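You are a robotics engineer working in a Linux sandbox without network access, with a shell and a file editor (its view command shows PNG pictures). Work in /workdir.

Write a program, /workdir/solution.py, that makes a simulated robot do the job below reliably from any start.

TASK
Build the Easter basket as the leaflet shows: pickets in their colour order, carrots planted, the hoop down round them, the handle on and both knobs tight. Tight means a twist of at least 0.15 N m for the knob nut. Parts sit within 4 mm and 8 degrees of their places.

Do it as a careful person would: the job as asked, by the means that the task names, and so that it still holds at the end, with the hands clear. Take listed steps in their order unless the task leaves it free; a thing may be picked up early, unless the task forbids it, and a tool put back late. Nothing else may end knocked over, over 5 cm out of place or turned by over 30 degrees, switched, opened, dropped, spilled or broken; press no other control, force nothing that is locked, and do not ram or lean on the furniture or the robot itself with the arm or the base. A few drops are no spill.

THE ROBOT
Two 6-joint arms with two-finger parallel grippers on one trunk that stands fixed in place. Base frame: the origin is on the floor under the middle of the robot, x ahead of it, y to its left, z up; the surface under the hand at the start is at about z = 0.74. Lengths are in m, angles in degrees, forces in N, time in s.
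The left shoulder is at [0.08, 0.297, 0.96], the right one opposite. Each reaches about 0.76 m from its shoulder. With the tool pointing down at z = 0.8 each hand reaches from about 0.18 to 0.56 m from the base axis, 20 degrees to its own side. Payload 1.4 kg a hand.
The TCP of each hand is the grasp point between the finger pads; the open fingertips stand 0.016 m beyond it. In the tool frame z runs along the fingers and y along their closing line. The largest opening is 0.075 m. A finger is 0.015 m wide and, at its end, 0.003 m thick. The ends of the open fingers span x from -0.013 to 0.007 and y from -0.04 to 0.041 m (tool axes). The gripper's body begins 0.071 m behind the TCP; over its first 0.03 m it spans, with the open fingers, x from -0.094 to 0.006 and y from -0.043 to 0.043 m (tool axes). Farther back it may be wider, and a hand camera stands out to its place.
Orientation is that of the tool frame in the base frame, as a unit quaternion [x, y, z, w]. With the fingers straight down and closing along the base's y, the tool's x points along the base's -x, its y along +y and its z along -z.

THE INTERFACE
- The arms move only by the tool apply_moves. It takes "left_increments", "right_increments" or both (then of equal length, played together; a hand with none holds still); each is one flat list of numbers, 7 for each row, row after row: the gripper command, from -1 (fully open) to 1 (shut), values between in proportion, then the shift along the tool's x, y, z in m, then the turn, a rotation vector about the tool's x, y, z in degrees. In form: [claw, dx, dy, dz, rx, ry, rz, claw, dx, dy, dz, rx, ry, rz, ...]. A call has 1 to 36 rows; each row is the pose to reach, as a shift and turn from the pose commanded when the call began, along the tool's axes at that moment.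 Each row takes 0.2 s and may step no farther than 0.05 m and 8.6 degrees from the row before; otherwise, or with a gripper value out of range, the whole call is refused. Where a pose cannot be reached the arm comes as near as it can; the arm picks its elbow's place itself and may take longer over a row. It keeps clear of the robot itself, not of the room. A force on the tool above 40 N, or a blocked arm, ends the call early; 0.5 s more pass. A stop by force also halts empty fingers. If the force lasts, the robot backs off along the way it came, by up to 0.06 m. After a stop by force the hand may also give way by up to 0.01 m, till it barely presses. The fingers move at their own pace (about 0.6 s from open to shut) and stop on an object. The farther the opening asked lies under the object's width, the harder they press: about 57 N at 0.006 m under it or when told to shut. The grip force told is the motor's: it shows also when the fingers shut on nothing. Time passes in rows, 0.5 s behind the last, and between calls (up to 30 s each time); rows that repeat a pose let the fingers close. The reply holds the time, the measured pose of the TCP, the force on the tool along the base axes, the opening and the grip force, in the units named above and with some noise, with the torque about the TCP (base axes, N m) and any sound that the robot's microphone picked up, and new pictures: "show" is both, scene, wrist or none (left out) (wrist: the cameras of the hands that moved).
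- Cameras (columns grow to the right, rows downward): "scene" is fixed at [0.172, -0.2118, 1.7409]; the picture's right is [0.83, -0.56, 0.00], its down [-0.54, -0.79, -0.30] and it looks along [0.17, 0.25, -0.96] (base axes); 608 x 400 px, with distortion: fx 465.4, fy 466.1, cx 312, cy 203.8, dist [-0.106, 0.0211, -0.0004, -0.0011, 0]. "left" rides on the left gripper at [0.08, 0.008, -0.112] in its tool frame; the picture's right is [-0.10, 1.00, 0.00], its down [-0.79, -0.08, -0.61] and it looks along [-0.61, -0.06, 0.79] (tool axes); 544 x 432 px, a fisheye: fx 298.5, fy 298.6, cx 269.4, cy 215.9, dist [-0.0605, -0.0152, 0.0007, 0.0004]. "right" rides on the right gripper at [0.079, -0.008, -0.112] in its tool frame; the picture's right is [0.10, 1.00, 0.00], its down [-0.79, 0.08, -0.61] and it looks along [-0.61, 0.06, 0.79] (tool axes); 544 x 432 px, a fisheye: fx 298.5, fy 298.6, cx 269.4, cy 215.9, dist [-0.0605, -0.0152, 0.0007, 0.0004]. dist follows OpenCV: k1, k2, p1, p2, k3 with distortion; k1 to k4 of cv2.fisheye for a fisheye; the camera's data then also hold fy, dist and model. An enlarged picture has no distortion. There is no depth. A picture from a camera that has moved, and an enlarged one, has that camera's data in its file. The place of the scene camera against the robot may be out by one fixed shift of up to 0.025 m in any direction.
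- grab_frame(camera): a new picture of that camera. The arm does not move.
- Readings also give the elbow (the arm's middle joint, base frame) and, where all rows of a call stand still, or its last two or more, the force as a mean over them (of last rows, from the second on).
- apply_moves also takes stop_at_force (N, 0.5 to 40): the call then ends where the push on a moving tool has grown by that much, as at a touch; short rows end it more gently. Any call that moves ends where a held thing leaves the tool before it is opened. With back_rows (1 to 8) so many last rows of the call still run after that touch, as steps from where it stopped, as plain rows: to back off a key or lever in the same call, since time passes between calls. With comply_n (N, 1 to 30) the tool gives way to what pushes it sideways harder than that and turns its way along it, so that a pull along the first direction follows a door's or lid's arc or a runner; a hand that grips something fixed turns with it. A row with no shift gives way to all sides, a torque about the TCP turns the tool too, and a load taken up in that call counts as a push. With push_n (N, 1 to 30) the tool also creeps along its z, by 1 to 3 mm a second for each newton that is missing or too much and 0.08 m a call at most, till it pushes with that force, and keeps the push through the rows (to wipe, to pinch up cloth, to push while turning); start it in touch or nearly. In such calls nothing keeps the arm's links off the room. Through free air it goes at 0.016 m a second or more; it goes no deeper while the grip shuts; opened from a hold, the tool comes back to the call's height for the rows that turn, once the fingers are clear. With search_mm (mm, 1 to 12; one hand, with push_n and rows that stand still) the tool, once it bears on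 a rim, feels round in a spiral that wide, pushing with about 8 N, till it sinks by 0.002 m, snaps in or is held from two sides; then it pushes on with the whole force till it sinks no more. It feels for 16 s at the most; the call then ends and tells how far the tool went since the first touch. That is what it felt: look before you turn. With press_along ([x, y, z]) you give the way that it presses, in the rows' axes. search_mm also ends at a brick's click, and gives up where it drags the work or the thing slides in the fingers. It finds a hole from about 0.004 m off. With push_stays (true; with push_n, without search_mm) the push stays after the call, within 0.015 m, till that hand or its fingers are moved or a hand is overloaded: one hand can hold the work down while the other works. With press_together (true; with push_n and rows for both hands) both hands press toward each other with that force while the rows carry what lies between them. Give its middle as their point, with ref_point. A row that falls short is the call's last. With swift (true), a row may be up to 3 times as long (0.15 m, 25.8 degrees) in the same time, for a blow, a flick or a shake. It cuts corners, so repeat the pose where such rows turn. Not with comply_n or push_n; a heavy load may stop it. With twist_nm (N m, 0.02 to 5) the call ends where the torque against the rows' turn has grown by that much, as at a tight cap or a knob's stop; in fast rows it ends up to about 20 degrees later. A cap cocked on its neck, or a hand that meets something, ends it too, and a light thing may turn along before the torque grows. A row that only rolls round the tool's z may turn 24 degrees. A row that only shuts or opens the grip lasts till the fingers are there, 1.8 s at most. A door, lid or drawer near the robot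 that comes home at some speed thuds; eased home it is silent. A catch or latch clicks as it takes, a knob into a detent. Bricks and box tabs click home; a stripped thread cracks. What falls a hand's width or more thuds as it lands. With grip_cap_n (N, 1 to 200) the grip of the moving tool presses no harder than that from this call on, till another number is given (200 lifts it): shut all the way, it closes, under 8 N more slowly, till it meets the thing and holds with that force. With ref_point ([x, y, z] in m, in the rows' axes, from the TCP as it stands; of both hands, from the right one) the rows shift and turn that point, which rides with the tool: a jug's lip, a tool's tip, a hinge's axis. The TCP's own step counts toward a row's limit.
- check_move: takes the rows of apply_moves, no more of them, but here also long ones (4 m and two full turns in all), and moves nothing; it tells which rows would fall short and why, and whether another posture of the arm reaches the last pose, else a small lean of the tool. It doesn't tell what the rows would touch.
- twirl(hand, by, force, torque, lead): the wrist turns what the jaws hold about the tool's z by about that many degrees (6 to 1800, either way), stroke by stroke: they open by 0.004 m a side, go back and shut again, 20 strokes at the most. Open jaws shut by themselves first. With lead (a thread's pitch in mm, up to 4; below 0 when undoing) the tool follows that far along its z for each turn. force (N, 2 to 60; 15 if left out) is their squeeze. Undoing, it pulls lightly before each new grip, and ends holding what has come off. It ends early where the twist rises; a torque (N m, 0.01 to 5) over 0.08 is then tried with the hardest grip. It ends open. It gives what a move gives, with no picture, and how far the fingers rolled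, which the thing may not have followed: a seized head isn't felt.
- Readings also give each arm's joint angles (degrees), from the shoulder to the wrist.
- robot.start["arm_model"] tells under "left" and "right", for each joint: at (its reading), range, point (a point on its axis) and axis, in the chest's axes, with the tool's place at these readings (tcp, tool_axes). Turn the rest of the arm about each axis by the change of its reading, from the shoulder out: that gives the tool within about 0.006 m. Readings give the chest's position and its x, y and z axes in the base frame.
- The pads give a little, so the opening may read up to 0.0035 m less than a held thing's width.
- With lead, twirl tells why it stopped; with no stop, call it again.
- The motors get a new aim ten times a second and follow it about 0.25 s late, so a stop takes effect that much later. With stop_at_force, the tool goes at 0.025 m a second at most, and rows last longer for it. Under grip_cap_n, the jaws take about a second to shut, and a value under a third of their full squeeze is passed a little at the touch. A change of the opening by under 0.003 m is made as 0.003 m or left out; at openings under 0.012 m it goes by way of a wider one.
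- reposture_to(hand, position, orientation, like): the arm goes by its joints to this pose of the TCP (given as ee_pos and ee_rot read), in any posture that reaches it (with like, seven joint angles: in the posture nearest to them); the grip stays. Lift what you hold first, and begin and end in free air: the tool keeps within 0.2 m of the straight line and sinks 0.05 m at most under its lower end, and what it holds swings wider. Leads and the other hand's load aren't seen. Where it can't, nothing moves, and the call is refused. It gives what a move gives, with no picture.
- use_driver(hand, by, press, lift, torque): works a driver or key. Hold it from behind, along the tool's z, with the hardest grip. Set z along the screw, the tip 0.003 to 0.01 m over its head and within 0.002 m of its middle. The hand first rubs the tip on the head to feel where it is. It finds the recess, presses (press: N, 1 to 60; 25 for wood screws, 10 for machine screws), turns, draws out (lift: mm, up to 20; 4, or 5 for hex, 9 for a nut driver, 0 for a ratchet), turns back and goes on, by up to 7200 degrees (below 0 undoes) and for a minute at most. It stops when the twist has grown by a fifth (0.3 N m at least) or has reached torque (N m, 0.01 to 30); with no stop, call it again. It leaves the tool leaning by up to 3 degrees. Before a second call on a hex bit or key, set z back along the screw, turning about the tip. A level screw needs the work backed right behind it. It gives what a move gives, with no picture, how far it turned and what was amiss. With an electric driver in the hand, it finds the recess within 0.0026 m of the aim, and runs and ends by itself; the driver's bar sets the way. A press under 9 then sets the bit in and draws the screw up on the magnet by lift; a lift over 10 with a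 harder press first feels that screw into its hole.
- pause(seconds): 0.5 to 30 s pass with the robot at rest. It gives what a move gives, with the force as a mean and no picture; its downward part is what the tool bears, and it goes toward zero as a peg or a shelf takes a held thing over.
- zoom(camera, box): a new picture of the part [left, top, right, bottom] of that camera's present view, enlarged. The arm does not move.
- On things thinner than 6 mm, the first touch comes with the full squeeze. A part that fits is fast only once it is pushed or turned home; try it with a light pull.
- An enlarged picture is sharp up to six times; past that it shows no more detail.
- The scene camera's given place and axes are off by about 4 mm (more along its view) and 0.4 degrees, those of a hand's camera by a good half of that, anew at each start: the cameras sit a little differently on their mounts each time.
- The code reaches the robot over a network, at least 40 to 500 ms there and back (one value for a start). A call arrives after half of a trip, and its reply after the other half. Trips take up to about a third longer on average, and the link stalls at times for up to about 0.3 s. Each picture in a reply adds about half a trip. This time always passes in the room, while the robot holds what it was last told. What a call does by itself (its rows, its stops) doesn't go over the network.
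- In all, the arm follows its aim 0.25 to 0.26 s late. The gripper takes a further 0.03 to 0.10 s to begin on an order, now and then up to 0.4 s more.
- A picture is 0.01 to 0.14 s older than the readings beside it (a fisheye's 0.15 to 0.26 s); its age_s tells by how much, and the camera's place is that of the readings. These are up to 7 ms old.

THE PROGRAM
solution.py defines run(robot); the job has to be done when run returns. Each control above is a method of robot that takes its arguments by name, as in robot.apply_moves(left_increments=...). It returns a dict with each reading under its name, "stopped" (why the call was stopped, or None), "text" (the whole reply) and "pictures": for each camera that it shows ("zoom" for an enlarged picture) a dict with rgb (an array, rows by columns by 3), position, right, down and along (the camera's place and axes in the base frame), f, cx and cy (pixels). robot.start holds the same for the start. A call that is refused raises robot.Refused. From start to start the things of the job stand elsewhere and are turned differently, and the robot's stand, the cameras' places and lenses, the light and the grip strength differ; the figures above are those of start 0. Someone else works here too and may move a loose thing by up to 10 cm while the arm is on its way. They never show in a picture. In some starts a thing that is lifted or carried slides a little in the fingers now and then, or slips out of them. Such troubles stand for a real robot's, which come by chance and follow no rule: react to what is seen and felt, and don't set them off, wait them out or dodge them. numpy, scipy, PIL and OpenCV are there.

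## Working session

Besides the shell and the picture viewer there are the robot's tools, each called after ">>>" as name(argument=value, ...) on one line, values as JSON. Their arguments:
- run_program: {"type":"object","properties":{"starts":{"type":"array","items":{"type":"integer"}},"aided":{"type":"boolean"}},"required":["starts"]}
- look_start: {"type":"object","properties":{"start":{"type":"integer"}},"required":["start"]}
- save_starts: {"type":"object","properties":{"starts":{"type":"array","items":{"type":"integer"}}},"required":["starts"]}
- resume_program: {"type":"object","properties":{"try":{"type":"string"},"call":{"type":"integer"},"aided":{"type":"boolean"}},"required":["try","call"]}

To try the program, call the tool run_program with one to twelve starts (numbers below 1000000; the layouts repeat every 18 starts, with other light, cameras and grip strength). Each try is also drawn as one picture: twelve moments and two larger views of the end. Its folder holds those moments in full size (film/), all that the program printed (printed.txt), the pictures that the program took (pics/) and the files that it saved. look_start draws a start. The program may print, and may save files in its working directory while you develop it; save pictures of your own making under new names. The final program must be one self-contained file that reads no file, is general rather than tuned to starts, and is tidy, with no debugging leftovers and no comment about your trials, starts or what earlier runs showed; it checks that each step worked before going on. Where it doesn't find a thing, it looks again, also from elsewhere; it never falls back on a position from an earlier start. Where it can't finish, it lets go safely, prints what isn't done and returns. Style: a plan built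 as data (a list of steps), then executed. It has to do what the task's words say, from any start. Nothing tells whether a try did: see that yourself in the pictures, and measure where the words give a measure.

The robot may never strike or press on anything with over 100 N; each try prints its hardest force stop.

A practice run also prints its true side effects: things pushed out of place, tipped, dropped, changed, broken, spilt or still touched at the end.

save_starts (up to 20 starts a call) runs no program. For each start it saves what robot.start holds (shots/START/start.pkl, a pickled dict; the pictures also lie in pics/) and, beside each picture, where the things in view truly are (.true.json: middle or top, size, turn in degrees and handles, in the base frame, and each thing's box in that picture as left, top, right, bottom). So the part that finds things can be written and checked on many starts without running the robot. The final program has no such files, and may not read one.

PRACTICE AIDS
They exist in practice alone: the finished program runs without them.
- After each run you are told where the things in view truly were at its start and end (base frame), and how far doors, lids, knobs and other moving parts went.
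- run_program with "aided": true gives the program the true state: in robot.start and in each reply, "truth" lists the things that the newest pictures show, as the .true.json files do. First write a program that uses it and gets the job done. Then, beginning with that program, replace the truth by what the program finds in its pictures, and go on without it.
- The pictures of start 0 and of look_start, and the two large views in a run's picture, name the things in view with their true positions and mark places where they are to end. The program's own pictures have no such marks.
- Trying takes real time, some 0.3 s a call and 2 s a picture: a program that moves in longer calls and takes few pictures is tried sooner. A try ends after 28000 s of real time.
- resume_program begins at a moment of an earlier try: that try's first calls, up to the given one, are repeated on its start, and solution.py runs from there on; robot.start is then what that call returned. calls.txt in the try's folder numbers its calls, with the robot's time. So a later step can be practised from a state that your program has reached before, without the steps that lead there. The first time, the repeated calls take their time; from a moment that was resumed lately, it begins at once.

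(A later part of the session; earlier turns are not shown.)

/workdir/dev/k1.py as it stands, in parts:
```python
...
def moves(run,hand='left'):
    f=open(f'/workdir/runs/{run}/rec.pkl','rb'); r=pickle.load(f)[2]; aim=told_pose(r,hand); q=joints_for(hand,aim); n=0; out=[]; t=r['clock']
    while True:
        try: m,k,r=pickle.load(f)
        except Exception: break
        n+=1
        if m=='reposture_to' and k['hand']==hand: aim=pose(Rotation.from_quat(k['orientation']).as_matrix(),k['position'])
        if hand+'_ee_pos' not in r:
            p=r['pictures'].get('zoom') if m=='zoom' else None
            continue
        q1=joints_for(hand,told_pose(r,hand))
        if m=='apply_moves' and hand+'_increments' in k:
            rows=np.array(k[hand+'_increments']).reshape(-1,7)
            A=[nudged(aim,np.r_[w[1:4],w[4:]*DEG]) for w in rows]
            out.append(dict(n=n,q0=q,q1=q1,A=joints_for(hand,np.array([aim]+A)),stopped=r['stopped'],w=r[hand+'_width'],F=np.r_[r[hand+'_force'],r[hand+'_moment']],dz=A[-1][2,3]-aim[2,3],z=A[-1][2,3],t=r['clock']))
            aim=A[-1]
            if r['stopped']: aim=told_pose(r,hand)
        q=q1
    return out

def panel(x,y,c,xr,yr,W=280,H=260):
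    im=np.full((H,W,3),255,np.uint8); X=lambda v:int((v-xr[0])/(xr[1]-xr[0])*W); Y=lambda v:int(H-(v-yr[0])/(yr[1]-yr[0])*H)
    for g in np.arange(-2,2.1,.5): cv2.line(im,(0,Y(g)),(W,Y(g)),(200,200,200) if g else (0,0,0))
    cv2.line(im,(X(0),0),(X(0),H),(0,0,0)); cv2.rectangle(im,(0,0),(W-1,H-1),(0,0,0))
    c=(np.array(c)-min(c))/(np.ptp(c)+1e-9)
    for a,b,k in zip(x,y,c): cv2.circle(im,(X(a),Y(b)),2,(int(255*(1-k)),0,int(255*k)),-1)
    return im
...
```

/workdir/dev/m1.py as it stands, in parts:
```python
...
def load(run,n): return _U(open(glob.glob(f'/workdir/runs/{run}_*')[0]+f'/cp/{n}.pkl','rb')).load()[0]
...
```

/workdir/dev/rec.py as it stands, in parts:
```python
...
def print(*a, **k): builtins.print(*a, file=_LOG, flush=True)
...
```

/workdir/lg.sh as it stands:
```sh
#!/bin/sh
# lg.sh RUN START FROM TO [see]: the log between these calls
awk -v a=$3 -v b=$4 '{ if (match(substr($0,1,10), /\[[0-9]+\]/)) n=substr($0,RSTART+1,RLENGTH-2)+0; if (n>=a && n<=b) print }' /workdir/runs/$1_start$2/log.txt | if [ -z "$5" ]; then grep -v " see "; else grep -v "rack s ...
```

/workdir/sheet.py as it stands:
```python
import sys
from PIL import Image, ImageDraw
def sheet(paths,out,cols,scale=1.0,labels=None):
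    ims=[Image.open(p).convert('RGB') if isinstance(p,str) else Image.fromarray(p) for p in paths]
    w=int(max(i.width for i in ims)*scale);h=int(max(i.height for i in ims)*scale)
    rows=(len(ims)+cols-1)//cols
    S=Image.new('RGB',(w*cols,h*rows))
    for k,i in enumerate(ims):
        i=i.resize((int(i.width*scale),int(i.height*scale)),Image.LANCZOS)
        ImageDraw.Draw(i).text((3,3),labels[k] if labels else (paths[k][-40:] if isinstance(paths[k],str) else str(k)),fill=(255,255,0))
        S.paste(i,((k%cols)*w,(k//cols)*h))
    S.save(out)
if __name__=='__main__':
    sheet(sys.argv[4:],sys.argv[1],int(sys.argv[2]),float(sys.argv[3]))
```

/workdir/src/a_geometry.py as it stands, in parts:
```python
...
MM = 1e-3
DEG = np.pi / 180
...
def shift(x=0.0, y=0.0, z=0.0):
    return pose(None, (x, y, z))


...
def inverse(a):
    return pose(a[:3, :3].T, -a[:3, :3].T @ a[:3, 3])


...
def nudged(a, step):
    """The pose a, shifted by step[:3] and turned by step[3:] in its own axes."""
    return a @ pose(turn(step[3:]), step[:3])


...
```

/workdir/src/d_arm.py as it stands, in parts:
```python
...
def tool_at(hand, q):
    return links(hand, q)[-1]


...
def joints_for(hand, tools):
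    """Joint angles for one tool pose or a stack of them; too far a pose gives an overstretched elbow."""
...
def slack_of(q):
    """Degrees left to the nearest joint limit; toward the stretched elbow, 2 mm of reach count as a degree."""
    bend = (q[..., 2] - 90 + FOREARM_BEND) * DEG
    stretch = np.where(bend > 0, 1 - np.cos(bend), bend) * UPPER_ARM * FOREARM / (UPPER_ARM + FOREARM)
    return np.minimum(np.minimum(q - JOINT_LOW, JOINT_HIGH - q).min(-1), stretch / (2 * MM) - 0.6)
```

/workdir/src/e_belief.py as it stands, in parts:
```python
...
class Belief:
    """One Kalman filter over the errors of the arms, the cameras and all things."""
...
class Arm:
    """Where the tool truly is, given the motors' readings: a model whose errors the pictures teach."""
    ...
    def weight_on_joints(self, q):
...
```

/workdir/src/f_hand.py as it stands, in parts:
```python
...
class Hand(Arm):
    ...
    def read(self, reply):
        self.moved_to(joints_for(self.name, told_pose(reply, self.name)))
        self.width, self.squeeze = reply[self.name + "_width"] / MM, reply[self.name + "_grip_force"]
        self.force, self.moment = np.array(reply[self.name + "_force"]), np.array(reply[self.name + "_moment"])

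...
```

```bash
cd /workdir; ./lg.sh 036 11 20 31 see | grep -E "lilac|glide" | cut -c1-100; ./lg.sh 036 11 41 66 | grep -E "z9.\..|z8.\..|miss|FITT" | cut -c1-100; echo; ./lg.sh 036 8 76 85 see | grep -E "lilac|glide" | cut -c1-100;  ./lg.sh 036 8 96 114 | grep -E "z9.\..|z8.\..|miss|FITT" | cut -c1-100
```

```text
 [21] see l lilac picket share 0.99/0.99 n 59 moved [-0.1 0. -0.3 0.4 1. 0.8]
[22] t40 l glide z99.7 err [-0.8 0.6 -1.2 0.3 0.1 0.1] F [-3.3 0.8 0.3] w 18.8 0.0
 [23] see l lilac picket share 1.00/1.00 n 58 moved [-0.3 -0.1 -0.6 -0. -0.2 -0.5]
[24] t42 l glide z86.9 err [-2.1 -0.3 -0.4 0.5 0.1 -0.6] F [0.7 0.9 0.3] w 18.8 0.0
 [25] see l lilac picket share 0.99/0.99 n 58 moved [-0.2 -0.1 -0.4 -0.1 -0.3 -0.1]
[26] t44 l glide z86.8 err [-1.5 -0.8 -1.3 0.3 -0.1 -0.1] F [0.3 0.5 0.2] w 18.8 0.0
[28] t48 l glide z112.8 err [2.6 -0.3 -17.1 0.1 -0. -0.2] F [0.8 -0.4 -2.5] w 4.3 50.6
 [29] see l lilac picket share 0.98/0.98 n 53 moved [-0.8 -0.7 -0.4 -0.5 0.5 -0.2]
== LOWER left lilac picket base [0.582 -0.011 0.747]
[42] t71 l glide z91.4 err [1. -1. 10. 0.4 -1.1 -0.6] F [0. -0.3 0.] w 4.2 51.2
[45] t75 l glide z91.4 err [1.4 -1.4 8.5 0.4 -0.6 -0.5] F [0.4 -0.5 1.1] w 4.2 50.3
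[47] t78 l glide z91.4 err [1.4 -1. 8.2 0.3 -0.5 -0.7] F [2.1 -2.2 0.3] w 4.2 50.8
[52] t86 l glide z90.2 err [1.1 -0.6 6.9 0.2 -0.7 0.1] F [-1.4 0.1 1.4] w 4.2 50.7
[54] t89 l glide z90.2 err [1.8 -2. 9.2 0.4 -0.3 -0.3] F [-0.6 -1.5 0.4] w 4.2 51.2
[56] t92 l glide z90.2 err [1.2 -0.9 6.1 0.2 -0.5 -0.3] F [2.6 -1.2 -0.2] w 4.2 51.2
[60] t97 l glide z90.2 err [0.7 -0.6 3.5 0.2 -0.4 -0.3] F [-1.1 0.6 1.7] w 4.2 51.3
[61] t98 l glide z83.2 err [-0.8 0.5 3.4 -0.1 -0.1 0.2] F [-3.6 2.8 1.4] w 4.2 50.6
 miss [-0.5 1. 0.4 0.2 -0.1]
FITTED ('lilac picket', array([-0.1, -0.2, -0.3, 1.8, 0.3]))

[76] t128 l glide z125.3 err [-0.2 0.5 0.3 0.2 0.2 -0.] F [0.1 0.8 1.4] w 18.6 0.1
 [77] see l lilac picket share 0.99/0.99 n 60 moved [0. 0.1 -0.1 0. 0.1 -0.5]
[78] t131 l glide z106.5 err [1. 0.8 2. -0.4 -0.1 -0.1] F [0.2 -0.1 1.4] w 18.6 0.0
 [79] see l lilac picket share 0.98/0.98 n 60 moved [-0. -0.5 -0.2 -0.1 0.1 0.3]
[80] t133 l glide z89.0 err [0.1 0.8 2.5 0.1 0.1 0.2] F [-0.2 0.1 0.3] w 18.6 0.0
 [81] see l lilac picket share 0.99/0.99 n 59 moved [-0. 0.1 -0.3 -0. 0.1 0.1]
[82] t135 l glide z88.9 err [-0.6 0.3 1.3 0.2 0. -0.1] F [-3.1 -0.2 0.9] w 18.6 0.0
[84] t138 l glide z116.4 err [0.6 -0.5 -1.9 0.1 0. 0.2] F [3.2 0.1 -1.2] w 4.2 59.3
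 [85] see l lilac picket share 1.00/1.00 n 61 moved [-1.1 -0. 0.2 0.1 0.5 -0.]
== LOWER left lilac picket base [0.423 -0.024 0.746]
[97] t158 l glide z90.9 err [-0. 0.2 10.3 0.1 -0.7 0.] F [-4.4 4.3 3.5] w 4.2 58.7
[100] t162 l glide z90.8 err [1.2 -0.6 12. -0. -0.4 0.1] F [1.9 -0.8 7.7] w 4.2 59.2
[102] t165 l glide z90.8 err [-1.8 1.4 12.1 0.2 0.2 -0.1] F [1.7 -1. 8.8] w 4.2 58.6
[107] t173 l glide z93.6 err [2.9 -1.4 8.9 -0.5 -0.8 0.1] F [-5.5 5.2 1.1] w 4.2 58.8
[109] t176 l glide z93.6 err [0.2 -0.4 3.2 -0.2 -0.3 0.1] F [3.5 -1.5 0.3] w 4.2 59.0
[110] t178 l glide z86.6 err [-0. 0.1 2.5 -0.1 -0.2 0.] F [-0.5 0.5 2.3] w 4.2 58.8
 miss [-0.1 -0.1 -0.5 0.2 -0.]
FITTED ('lilac picket', array([0. , 0.2, -0. , 0.4, -0.1]))
```

```bash
cd /workdir; cat > dev/k2.py <<'E'
exec(open('/workdir/dev/k1.py').read().split("if __name__")[0])
np.set_printoptions(precision=1,suppress=True,linewidth=200)
for m in moves(sys.argv[1]):
    if m['n'] in map(int,sys.argv[2:]):
        a,t=tool_at('left',m['A'][-1]),tool_at('left',m['q1'])
        print(m['n'],'q0',m['q0'],'q1',m['q1'],'aim-q',m['A'][-1]-m['q1'],'cart',(a[:3,3]-t[:3,3])/MM,'slack %.1f %.1f'%(slack_of(m['A'][-1]),slack_of(m['q1'])),'F',m['F'][:3])
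E
python3 dev/k2.py 036_start11 26 28 33 35 36 37 40 42 45 47 | sed 's/  */ /g'; python3 - <<'E'
import pickle
f=open('/workdir/runs/036_start11/rec.pkl','rb')
for n in range(43):
    m,k,r=pickle.load(f)
    if n in (28,37,42): print(n,[l for l in r['text'].split('\n') if 'left_j' in l or not l.startswith(('left','right','chest'))])
E
```

```text
26 q0 [ 0.9 69.4 36. 72.5 -43.6 -79.8] q1 [ 0.8 69.1 36.5 71.7 -43.5 -80.1] aim-q [-0.2 -0.6 -0.1 -0.4 0.6 -0.1] cart [ 3.4 -0.5 5.4] slack 4.4 4.4 F [0.3 0.5 0.2]
28 q0 [ 0.8 68.9 36.7 71.6 -43.6 -80.2] q1 [ 0.8 71.1 30.4 76.2 -43.6 -80. ] aim-q [-0. -0.8 -1.5 2.9 -0.1 -0. ] cart [-4.3 -0.4 13.6] slack 1.6 2.1 F [ 0.8 -0.4 -2.5]
33 q0 [-36. 66.2 37.3 47.4 33.1 39.9] q1 [-35.6 67.6 35.3 48.7 33.5 39.6] aim-q [ 0.3 1.6 -1.4 0.4 0.3 -0.4] cart [ 2.2 3. -7.7] slack 3.3 3.9 F [-3.5 1.7 0.5]
35 q0 [-35.6 67.6 35.3 48.7 33.5 39.6] q1 [-35.9 68.6 38.2 44.4 33.3 39.8] aim-q [-0.2 0.2 1.8 -1.6 -0.4 0.3] cart [ -3. -1.7 -11. ] slack 6.0 5.2 F [-1.3 1.3 1.1]
36 q0 [-35.9 68.6 38.2 44.4 33.3 39.8] q1 [-35.9 68.3 38.8 43.7 33.5 39.3] aim-q [-0.1 -0.9 2.4 -2.3 0.3 -0.1] cart [ 0.7 -0.6 -1.1] slack 6.6 5.5 F [ 3. -1.9 0.8]
37 q0 [-35.9 68.3 38.8 43.7 33.5 39.3] q1 [-36. 69.5 33.1 49.6 33.2 39.6] aim-q [-0.2 -2.4 0.7 -0.2 -0.3 0.4] cart [ 1.1 -4.7 19.9] slack 3.3 3.0 F [ 1.3 -0.3 -1.6]
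40 q0 [-35.8 69.7 31.8 50. 33.5 39.5] q1 [-36.1 69.4 33.3 49.7 33.3 39.9] aim-q [-0.1 0.6 -1.3 0.3 -0.4 0.1] cart [ 0.9 -3.6 1.1] slack 2.6 3.1 F [-3.6 3. -0.7]
42 q0 [-36.1 69.4 33.3 49.7 33.3 39.9] q1 [-36.4 66.5 40.9 42.4 34. 39.6] aim-q [-0.2 1. -1.6 0.8 0.1 -0.4] cart [ 0.2 -1.8 -1.6] slack 5.7 6.5 F [ 0. -0.3 0. ]
45 q0 [-36.2 68.4 35.1 48.2 33.5 39.3] q1 [-36. 66.6 40.8 42.8 33.8 39.7] aim-q [ 0.2 -0.2 0.6 -0.7 0.4 0.4] cart [ 1.9 2.5 -0.4] slack 6.8 6.5 F [ 0.4 -0.5 1.1]
47 q0 [-36. 67.7 37.3 46.6 33.8 39.4] q1 [-36. 66.6 40.8 43. 33.8 40. ] aim-q [ 0.2 -0.3 0.8 -0.9 -0. 0.1] cart [ 1.4 0.8 -0.7] slack 6.9 6.4 F [ 2.1 -2.2 0.3]
28 ['clock: 47.5', 'left_joint angles: [-0.8, 71.3, 0.0, 29.9, 76.6, 46.4, -80.2]']
37 ['clock: 66.5', 'left_joint angles: [36.0, 69.7, 0.0, 32.7, 49.9, 123.3, 39.7]']
42 ['clock: 71.3', 'left_joint angles: [36.4, 66.7, 0.0, 40.5, 42.6, 124.1, 39.6]']
```

```bash
cd /workdir; sed -i "s/out.append(dict(n=n,/out.append(dict(n=n,J=np.array(r[hand+'_joint angles']),/" dev/k1.py; cat > dev/k2.py <<'E'
exec(open('/workdir/dev/k1.py').read().split("if __name__")[0])
np.set_printoptions(precision=2,suppress=True,linewidth=200)
arm=Arm(Belief(),'left',np.zeros(6)); R=[]
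ALL={s:[m for m in moves(f'036_start{s}') if not m['stopped']] for s in (0,2,3,4,8,11)}
def Q(m): J=m['J']; return np.array([-J[0],J[1],J[3],J[4],J[5]-90,J[6]])
d=np.array([np.r_[m['q1'][2],m['q1']-Q(m)] for M in ALL.values() for m in M])
for lo in range(25,130,15):
    k=(d[:,0]>lo)&(d[:,0]<=lo+15); print(lo,k.sum(),np.median(d[k,1:],0),d[k,1:].std(0))
for s in (0,3,11):
    M=[m for m in ALL[s] if m['w']>16 and (m['z']>0.825 or m['dz']>0) and len(m['A'])>2 or m['z']>0.85 and len(m['A'])>2]; row=[]
    for j in (1,2,3):
        X=[];Y=[];C=[]
        for m in M:
            A=m['A'][:,j]; A=A[np.r_[True,abs(np.diff(A))>1e-6]]
            if len(A)<4 or abs(A[-1]-A[-3])<0.15 or abs(m['q1'][j]-m['q0'][j])<0.5: continue
            X.append(arm.weight_on_joints(m['q1'])[j]); Y.append(A[-1]-Q(m)[j]); C.append(np.sign(A[-1]-A[-3]))
        row.append(panel(X,Y,C,((-14,2),(-9,1),(-2,2))[j-1],(-2.6,2.6),W=420,H=280))
    R.append(np.hstack(row))
cv2.imwrite('v/b.png',np.vstack(R))
E
python3 dev/k2.py
```

```text
25 34 [ 0.   -0.   -0.02  0.05 -0.    0.01] [0.04 0.14 0.27 0.19 0.06 0.07]
40 198 [-0.    0.01 -0.    0.   -0.   -0.  ] [0.03 0.08 0.16 0.12 0.06 0.06]
55 189 [-0.   -0.    0.01 -0.01  0.   -0.  ] [0.03 0.07 0.12 0.1  0.06 0.06]
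70 121 [ 0.    0.01 -0.01  0.   -0.01  0.  ] [0.03 0.06 0.1  0.1  0.06 0.06]
85 179 [ 0.   -0.    0.    0.01  0.   -0.01] [0.04 0.05 0.09 0.11 0.06 0.06]
100 109 [ 0.01  0.   -0.01  0.01 -0.01 -0.01] [0.04 0.05 0.07 0.1  0.05 0.07]
115 94 [ 0.   -0.   -0.01  0.    0.01 -0.01] [0.04 0.05 0.07 0.09 0.06 0.06]
```

View /workdir/v/b.png

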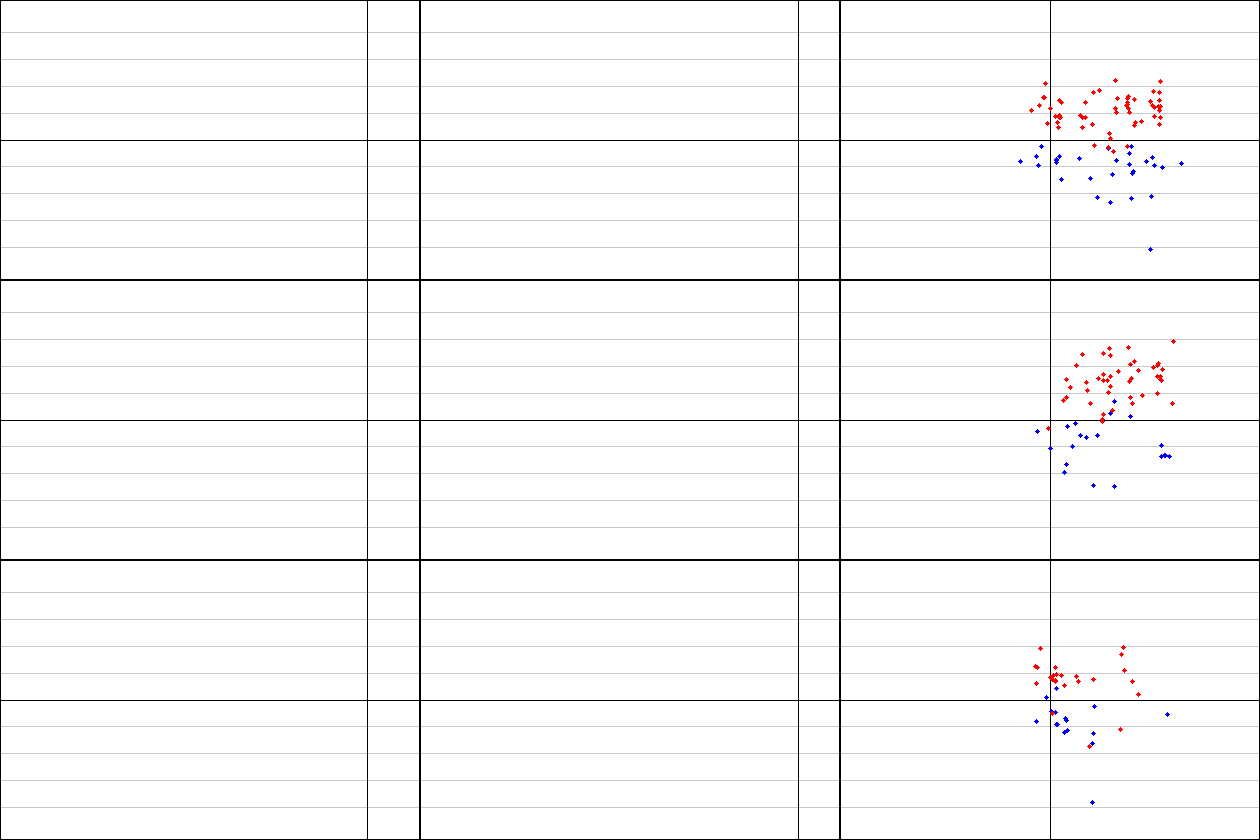

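```bash
cd /workdir; sed -i 's/((-14,2),(-9,1),(-2,2))/((-2,14),(-1,9),(-2,2))/; s/for j in (1,2,3)/for j in (1,2)/; s/W=420,H=280/W=500,H=260/; s/for s in (0,3,11):/for s in (0,4,11):/' dev/k2.py; python3 dev/k2.py >/dev/null
```

```text
(no output)
```

View /workdir/v/b.png

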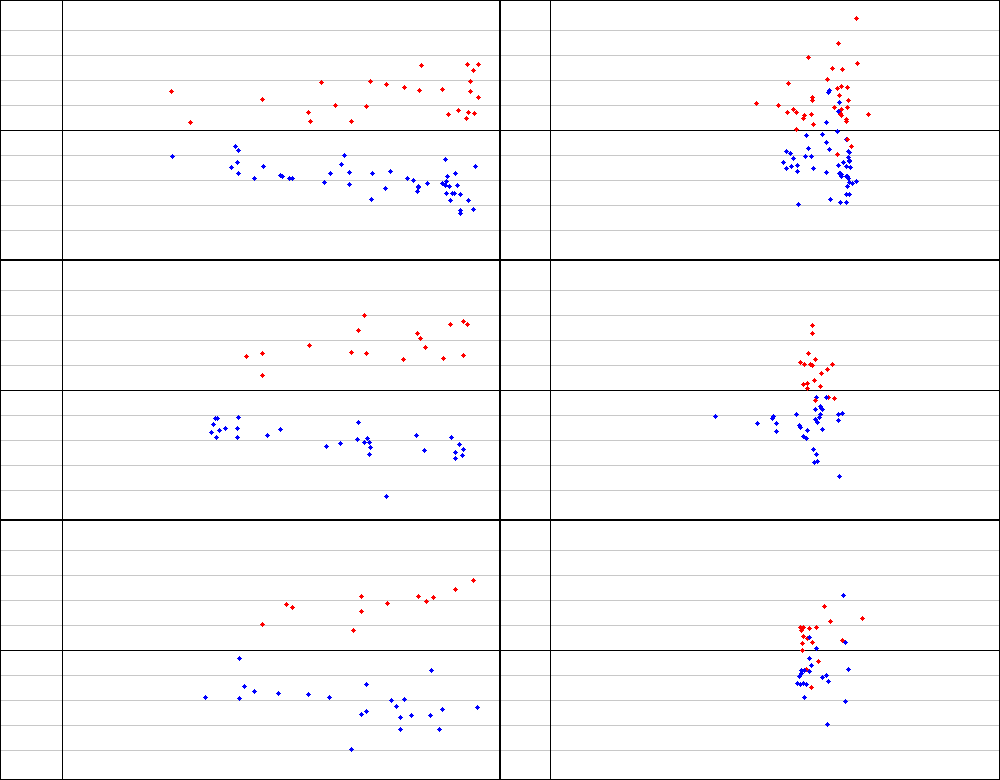

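```bash
cd /workdir; cat > dev/k2.py <<'E'
exec(open('/workdir/dev/k1.py').read().split("if __name__")[0])
np.set_printoptions(precision=2,suppress=True,linewidth=200)
arm=Arm(Belief(),'left',np.zeros(6))
def Q(m): J=m['J']; return np.array([-J[0],J[1],J[3],J[4],J[5]-90,J[6]])
U6=np.r_[[MM]*3,[DEG]*3]
for s in sys.argv[1:]:
    M=[m for m in moves(s) if not m['stopped'] and len(m['A'])>2 and (m['w']>16 and (m['z']>0.825 or m['dz']>0) or m['z']>0.85)]
    X=[];Y=[];Jn=[]; P0=shift(.3,.25,.965)
    for m in M:
        T=tool_at('left',m['A'][-1]); G=np.array([(joints_for('left',nudged(P0,e*U6*.01)@inverse(P0)@T)-m['A'][-1])/.01 for e in np.eye(6)]).T; w=arm.weight_on_joints(m['q1'])
        for j in range(6):
            A=m['A'][:,j]; A=A[np.r_[True,abs(np.diff(A))>1e-6]]
            if len(A)<4 or abs(A[-1]-A[-3])<0.15 or abs(m['q1'][j]-m['q0'][j])<0.5 or (A[-1]-A[-2])*(A[-1]-A[-3])<0: continue
            sg=np.sign(A[-1]-A[-3]); X.append(np.r_[sg*np.eye(6)[j],sg*w[1]*(j==1),w[j]*(j==1),w[j]*(j==2),w[j]*(j==3),-G[j]]); Y.append(A[-1]-Q(m)[j]); Jn.append(j)
    X,Y,Jn=map(np.array,(X,Y,Jn))
    for n in (10,16):
        W=np.ones(len(Y))
        for _ in range(8): c=np.linalg.lstsq(X[:,:n]*W[:,None],Y*W,rcond=None)[0]; r=Y-X[:,:n]@c; W=1/np.sqrt(1+(r/.25)**2)
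        print(s,n,c,'mad',np.array([1.48*np.median(abs(r[Jn==j])) for j in range(6)]))
E
python3 dev/k2.py 036_start{0,2,3,4,11} | sed 's/  */ /g'
```

```text
036_start0 10 [ 0.26 0.33 0.56 0.51 0.43 0.38 0.05 -0.02 -0.03 0.07] mad [0.13 0.22 0.36 0.27 0.11 0.14]
036_start0 16 [ 0.27 0.23 0.57 0.51 0.42 0.38 0.06 -0.01 -0.04 0.07 0.26 -0.12 -0.45 0.05 0.07 -0.05] mad [0.13 0.25 0.37 0.26 0.15 0.14]
036_start2 10 [ 0.24 0.33 0.49 0.66 0.47 0.46 0.06 -0. -0.06 0.13] mad [0.08 0.21 0.33 0.35 0.17 0.28]
036_start2 16 [ 0.24 0.31 0.5 0.63 0.49 0.46 0.06 -0.01 -0.04 -0.05 0.04 0.01 -0.18 -0.01 -0.08 -0.06] mad [0.09 0.25 0.35 0.34 0.16 0.26]
036_start3 10 [ 0.24 0.26 0.55 0.62 0.58 0.32 0.07 -0.01 -0.03 0.17] mad [0.16 0.19 0.32 0.38 0.09 0.23]
036_start3 16 [ 0.24 0.26 0.52 0.63 0.58 0.36 0.06 -0.03 0.02 0.1 -0.96 0.53 0.27 0. 0.04 0.01] mad [0.16 0.2 0.28 0.36 0.09 0.21]
036_start4 10 [ 0.18 0.42 0.48 0.54 0.5 0.27 0.06 -0.01 -0.02 0.07] mad [0.14 0.22 0.32 0.31 0.19 0.18]
036_start4 16 [ 0.19 0.31 0.54 0.55 0.51 0.3 0.07 -0.02 0. -0.12 -0.32 -0.25 0.03 -0. -0.14 0.04] mad [0.12 0.19 0.32 0.36 0.09 0.12]
036_start11 10 [ 0.21 0.37 0.42 0.42 0.53 0.4 0.07 -0.01 -0.02 0.04] mad [0.1 0.2 0.26 0.23 0.1 0.22]
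036_start11 16 [ 0.23 0.49 0.42 0.4 0.56 0.4 0.05 -0.02 0.02 0.08 -0.96 -0.12 -0.1 -0.03 0.09 0.07] mad [0.12 0.18 0.17 0.15 0.08 0.15]
```

```bash
cd /workdir; ./lg.sh 036 0 403 441 see | grep -vE "see . (base|knob|handle|picket rack|carrot rack)" | cut -c1-105; ./lg.sh 036 0 455 458 | cut -c1-100; python3 sheet.py v/a.png 3 0.62 runs/036_start0/ov/{406,408,421,436,437,443}.jpg
```

```text
 [403] see l hoop share 0.13/0.14 n 526 moved [-4.5 -7.8 0.2 -0. 0. -1.3]
 [403] see l hoop share 0.25/0.26 n 552 moved [-22.9 -4.8 -0.1 0. -0. -8.3]
FITTED ('carrot', array([0., 0., 0., 0., -0.]))
== INSPECT
 worst [0.8 0.4 2.4 3.4 0.8]
CHECKPOINT 403 fitted 11 real 667
== TAKE right hoop tilt 0 [0.534 -0.258 0.74]
[404] t705 l travel [0.25 0.45 1.] err [2.9 -2.2 -0.2 -0.1 -0.5 0.7] F [2.4 1. 1.6] w 36.7 0.1
[405] t709 r travel [0.497 -0.225 0.794] err [-1. -0.6 -3.5 -0.7 0. 0.1] F [-4.1 -1.8 0.5] w 18.7 0.0
 [406] see r hoop share 0.03/0.04 n 400 moved [-0.1 -5.9 4. -0.4 -0.4 -1.8]
 [406] see r hoop share 0.04/0.07 n 434 moved [4.5 -4.6 4. -0.3 -0.5 -11.5]
Trying again: the hoop is not where it was.
== LOCATE hoop [0.535 -0.257 0.747]
[407] t712 r glide z135.2 err [-2.4 0.1 -6.1 -0.4 0.9 -0.4] F [-6.9 -1.8 -1.5] w 18.7 0.1
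[408] t714 r glide z210.1 err [-0.1 -1.2 -4. -0.4 0.6 0.3] F [-3.7 -1.1 -1.7] w 18.7 0.1
 [409] see r hoop share 0.96/0.96 n 465 moved [-3.7 -0.6 0.6 0.1 0.1 -2.1]
 [409] see r hoop share 0.50/0.88 n 432 moved [-2.3 -6.8 0.8 -9.3 -0.1 3.7]
 [409] see r hoop share 0.24/0.50 n 327 moved [-6.5 -5.7 -0.2 -5.4 7.7 -1.]
 [409] see r hoop share 0.48/0.85 n 442 moved [17.1 -8.7 -5.1 -10.9 1.1 2.8]
 found at [0.482 -0.227 0.747] lean 0
CHECKPOINT 409 fitted 11 real 678
== TAKE right hoop tilt 20 [0.482 -0.227 0.74]
[410] t718 r travel [0.499 -0.276 0.793] err [-0.5 0.4 -1.4 -0.3 0.4 0.1] F [4.6 0.4 -0.4] w 18.7 0.0
 [411] see r hoop share 0.96/0.96 n 501 moved [-0.3 1.8 -1.5 0.1 0.3 -0.1]
[412] t720 r glide z36.7 err [-0.9 -1.7 0.1 -0.3 0.2 0.] F [-3.2 -1.5 0.7] w 18.7 0.1
 [413] see r hoop share 0.94/0.94 n 491 moved [-0.2 0.1 -0.6 0. 0.1 -0.]
[414] t722 r glide z19.7 err [-0.9 0.1 0.4 -0.4 0.2 -0.1] F [-3.8 -0.1 1.9] w 18.7 0.1
 [415] see r hoop share 0.92/0.92 n 484 moved [-0.2 0.4 -0.5 -0. 0.2 0.1]
[416] t724 r grip 0 F [0.7 0.4 1.5] w 4.0 56.9
[417] t726 r glide z34.1 err [0.6 0.4 0.1 0.2 -0.3 0.] F [0.5 0.5 -1.7] w 4.0 56.6
 [418] see r hoop share 0.97/0.97 n 391 moved [0.1 0. 0.8 -0.1 0.1 0.1]
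== LOWER right hoop base [0.498 -0.033 0.805]
[419] t732 r travel [0.483 -0.08 0.928] err [1.2 -0.5 -1.4 0.1 0.3 0.3] F [5.4 1.3 1.3] w 4.0 56.7
 [420] see r hoop share 0.76/0.93 n 390 moved [-0. -0.1 0.1 -0. 0. 0.]
 [420] see r hoop share 0.69/0.92 n 388 moved [-0. -0.2 0.1 0. 0.1 0.]
[421] t738 l travel [0.45 0.113 0.95] err [0.9 1.6 0.9 0. -0. -0.2] F [-1.2 0.2 1.] w 74.8 0.0
[422] t738 r glide z185.3 err [1.1 0.4 1. -0.1 0.1 0.] F [4.8 1.8 0.9] w 4.0 57.2
 [423] see l hoop share 0.68/0.94 n 267 moved [0.2 -0. -1.1 0.6 -0.1 -0.]
 [423] see l hoop share 0.70/0.94 n 235 moved [0.2 0.1 -1. 0.5 -0.1 -0.]
 [424] see r hoop share 0.65/0.94 n 392 moved [-0. -0. 0.2 -0. 0. 0.1]
 [424] see r hoop share 0.65/0.94 n 391 moved [-0.2 -0.1 0.4 -0.1 0. 0.1]
[425] t742 r glide z164.8 err [2.2 1.2 4.3 -0.3 -0.4 0.4] F [1.9 0.5 1.7] w 4.0 57.2
 BLOCKED 1 [2.4 1.5 -0.3] aim [-0.2 0. -0.1]
[426] t744 r glide z185.8 err [-0.8 0.6 -2.6 -0. 0.3 -0.3] F [-2.8 -0.7 -1.9] w 4.0 56.7
 [427] see l hoop share 0.61/0.97 n 278 moved [0.1 0.3 -0.9 0.1 0.2 -0.]
 [427] see l hoop share 0.60/0.97 n 278 moved [0.2 0.3 -1. 0.2 0.2 -0.1]
 [428] see r hoop share 0.66/0.93 n 392 moved [-0.2 -0.1 0.4 -0. -0. 0.1]
 [428] see r hoop share 0.66/0.93 n 391 moved [-0.4 -0.2 0.7 -0.2 -0. 0.2]
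[429] t747 r glide z164.9 err [0.3 0.5 0.9 -0.3 -0. 0.2] F [4.5 2.7 0.1] w 4.0 56.2
[430] t748 r glide z168.9 err [0. 0.1 0.2 -0.3 0. -0.2] F [-3.2 -2.5 -1.8] w 4.0 56.5
 [431] see l hoop share 0.71/0.98 n 348 moved [-0. -0.1 0. -0.1 -0.1 -0.1]
 [431] see l hoop share 0.71/0.98 n 348 moved [-0.1 -0.1 0. -0.1 -0.1 -0.2]
 [432] see r hoop share 0.63/0.92 n 392 moved [-0.1 -0.1 0.1 -0. 0. 0.]
 [432] see r hoop share 0.64/0.93 n 390 moved [-0.3 -0.2 0.4 -0.1 0.1 0.1]
[433] t751 r glide z147.7 err [1.7 1.1 6.1 -0.5 -0.5 0.2] F [6.1 3.1 6.2] w 4.0 57.1
 BLOCKED 1 [1.7 1.4 -0.] aim [-0.2 0. -0.1]
[434] t753 r glide z168.7 err [-0. 0.1 0.4 0.1 0.2 0.2] F [-7. -4. -2.1] w 4.0 57.0
 [435] see l hoop share 0.71/0.98 n 328 moved [0.2 -0.2 0.5 0.5 0.3 -0.1]
 [435] see l hoop share 0.71/0.98 n 327 moved [0.3 -0.2 0.4 0.5 0.3 -0.1]
 [436] see r hoop share 0.68/0.93 n 390 moved [-0.2 -0.1 0.4 0. 0.1 0.1]
 [436] see r hoop share 0.68/0.94 n 389 moved [-0.4 -0.3 0.6 -0.1 0.2 0.2]
[437] t756 r glide z147.6 err [3.1 0.7 7. -0.7 -0.3 0.3] F [0.2 0.1 1.5] w 4.0 56.6
 BLOCKED 2 [2.5 1.1 -0.1] aim [-0.3 0.1 0.]
[438] t758 r glide z163.6 err [0. 0. -1.4 -0.3 0. 0.1] F [1.7 0.7 -1.8] w 4.0 57.2
[439] t759 r glide z147.6 err [0.7 0.7 3.8 -0.4 -0.3 0.2] F [0.5 -1.2 1.8] w 4.0 57.0
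[440] t764 r glide z111.6 err [0.8 0.4 4.4 -0.2 -0.2 0.1] F [1.3 1.7 1.4] w 4.0 57.0
[441] t770 r glide z188.6 err [-0.5 0.1 -2.9 0.1 0.1 -0.4] F [-2.9 -3. -1.7] w 4.0 57.3
Trying again: the hoop stops short of its seat.
CHECKPOINT 441 fitted 11 real 727
== LOWER right hoop base [0.498 -0.033 0.805]
[456] t787 r glide z147.6 err [0.8 0.4 1.1 -0.2 0.1 0.2] F [1.9 2.3 1.7] w 4.0 56.9
[457] t791 r glide z111.6 err [0.3 0.9 4.1 -0.4 -0.1 0.1] F [-0.1 -1.4 2.] w 4.0 56.9
[458] t797 r glide z188.6 err [0.5 -0.3 -2.1 -0.2 -0.1 -0.1] F [-0.9 -0.8 -1.4] w 4.0 56.8
Trying again: the hoop stops short of its seat.
CHECKPOINT 458 fitted 11 real 753
== LOWER right hoop base [0.498 -0.033 0.805]Traceback (most recent call last):
  File "/workdir/sheet.py", line 14, in <module>
    sheet(sys.argv[4:],sys.argv[1],int(sys.argv[2]),float(sys.argv[3]))
    ~~~~~^^^^^^^^^^^^^^^^^^^^^^^^^^^^^^^^^^^^^^^^^^^^^^^^^^^^^^^^^^^^^^
  File "/workdir/sheet.py", line 4, in sheet
    ims=[Image.open(p).convert('RGB') if isinstance(p,str) else Image.fromarray(p) for p in paths]
         ~~~~~~~~~~^^^
    fp = builtins.open(filename, "rb")
FileNotFoundError: [Errno 2] No such file or directory: 'runs/036_start0/ov/408.jpg'
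```

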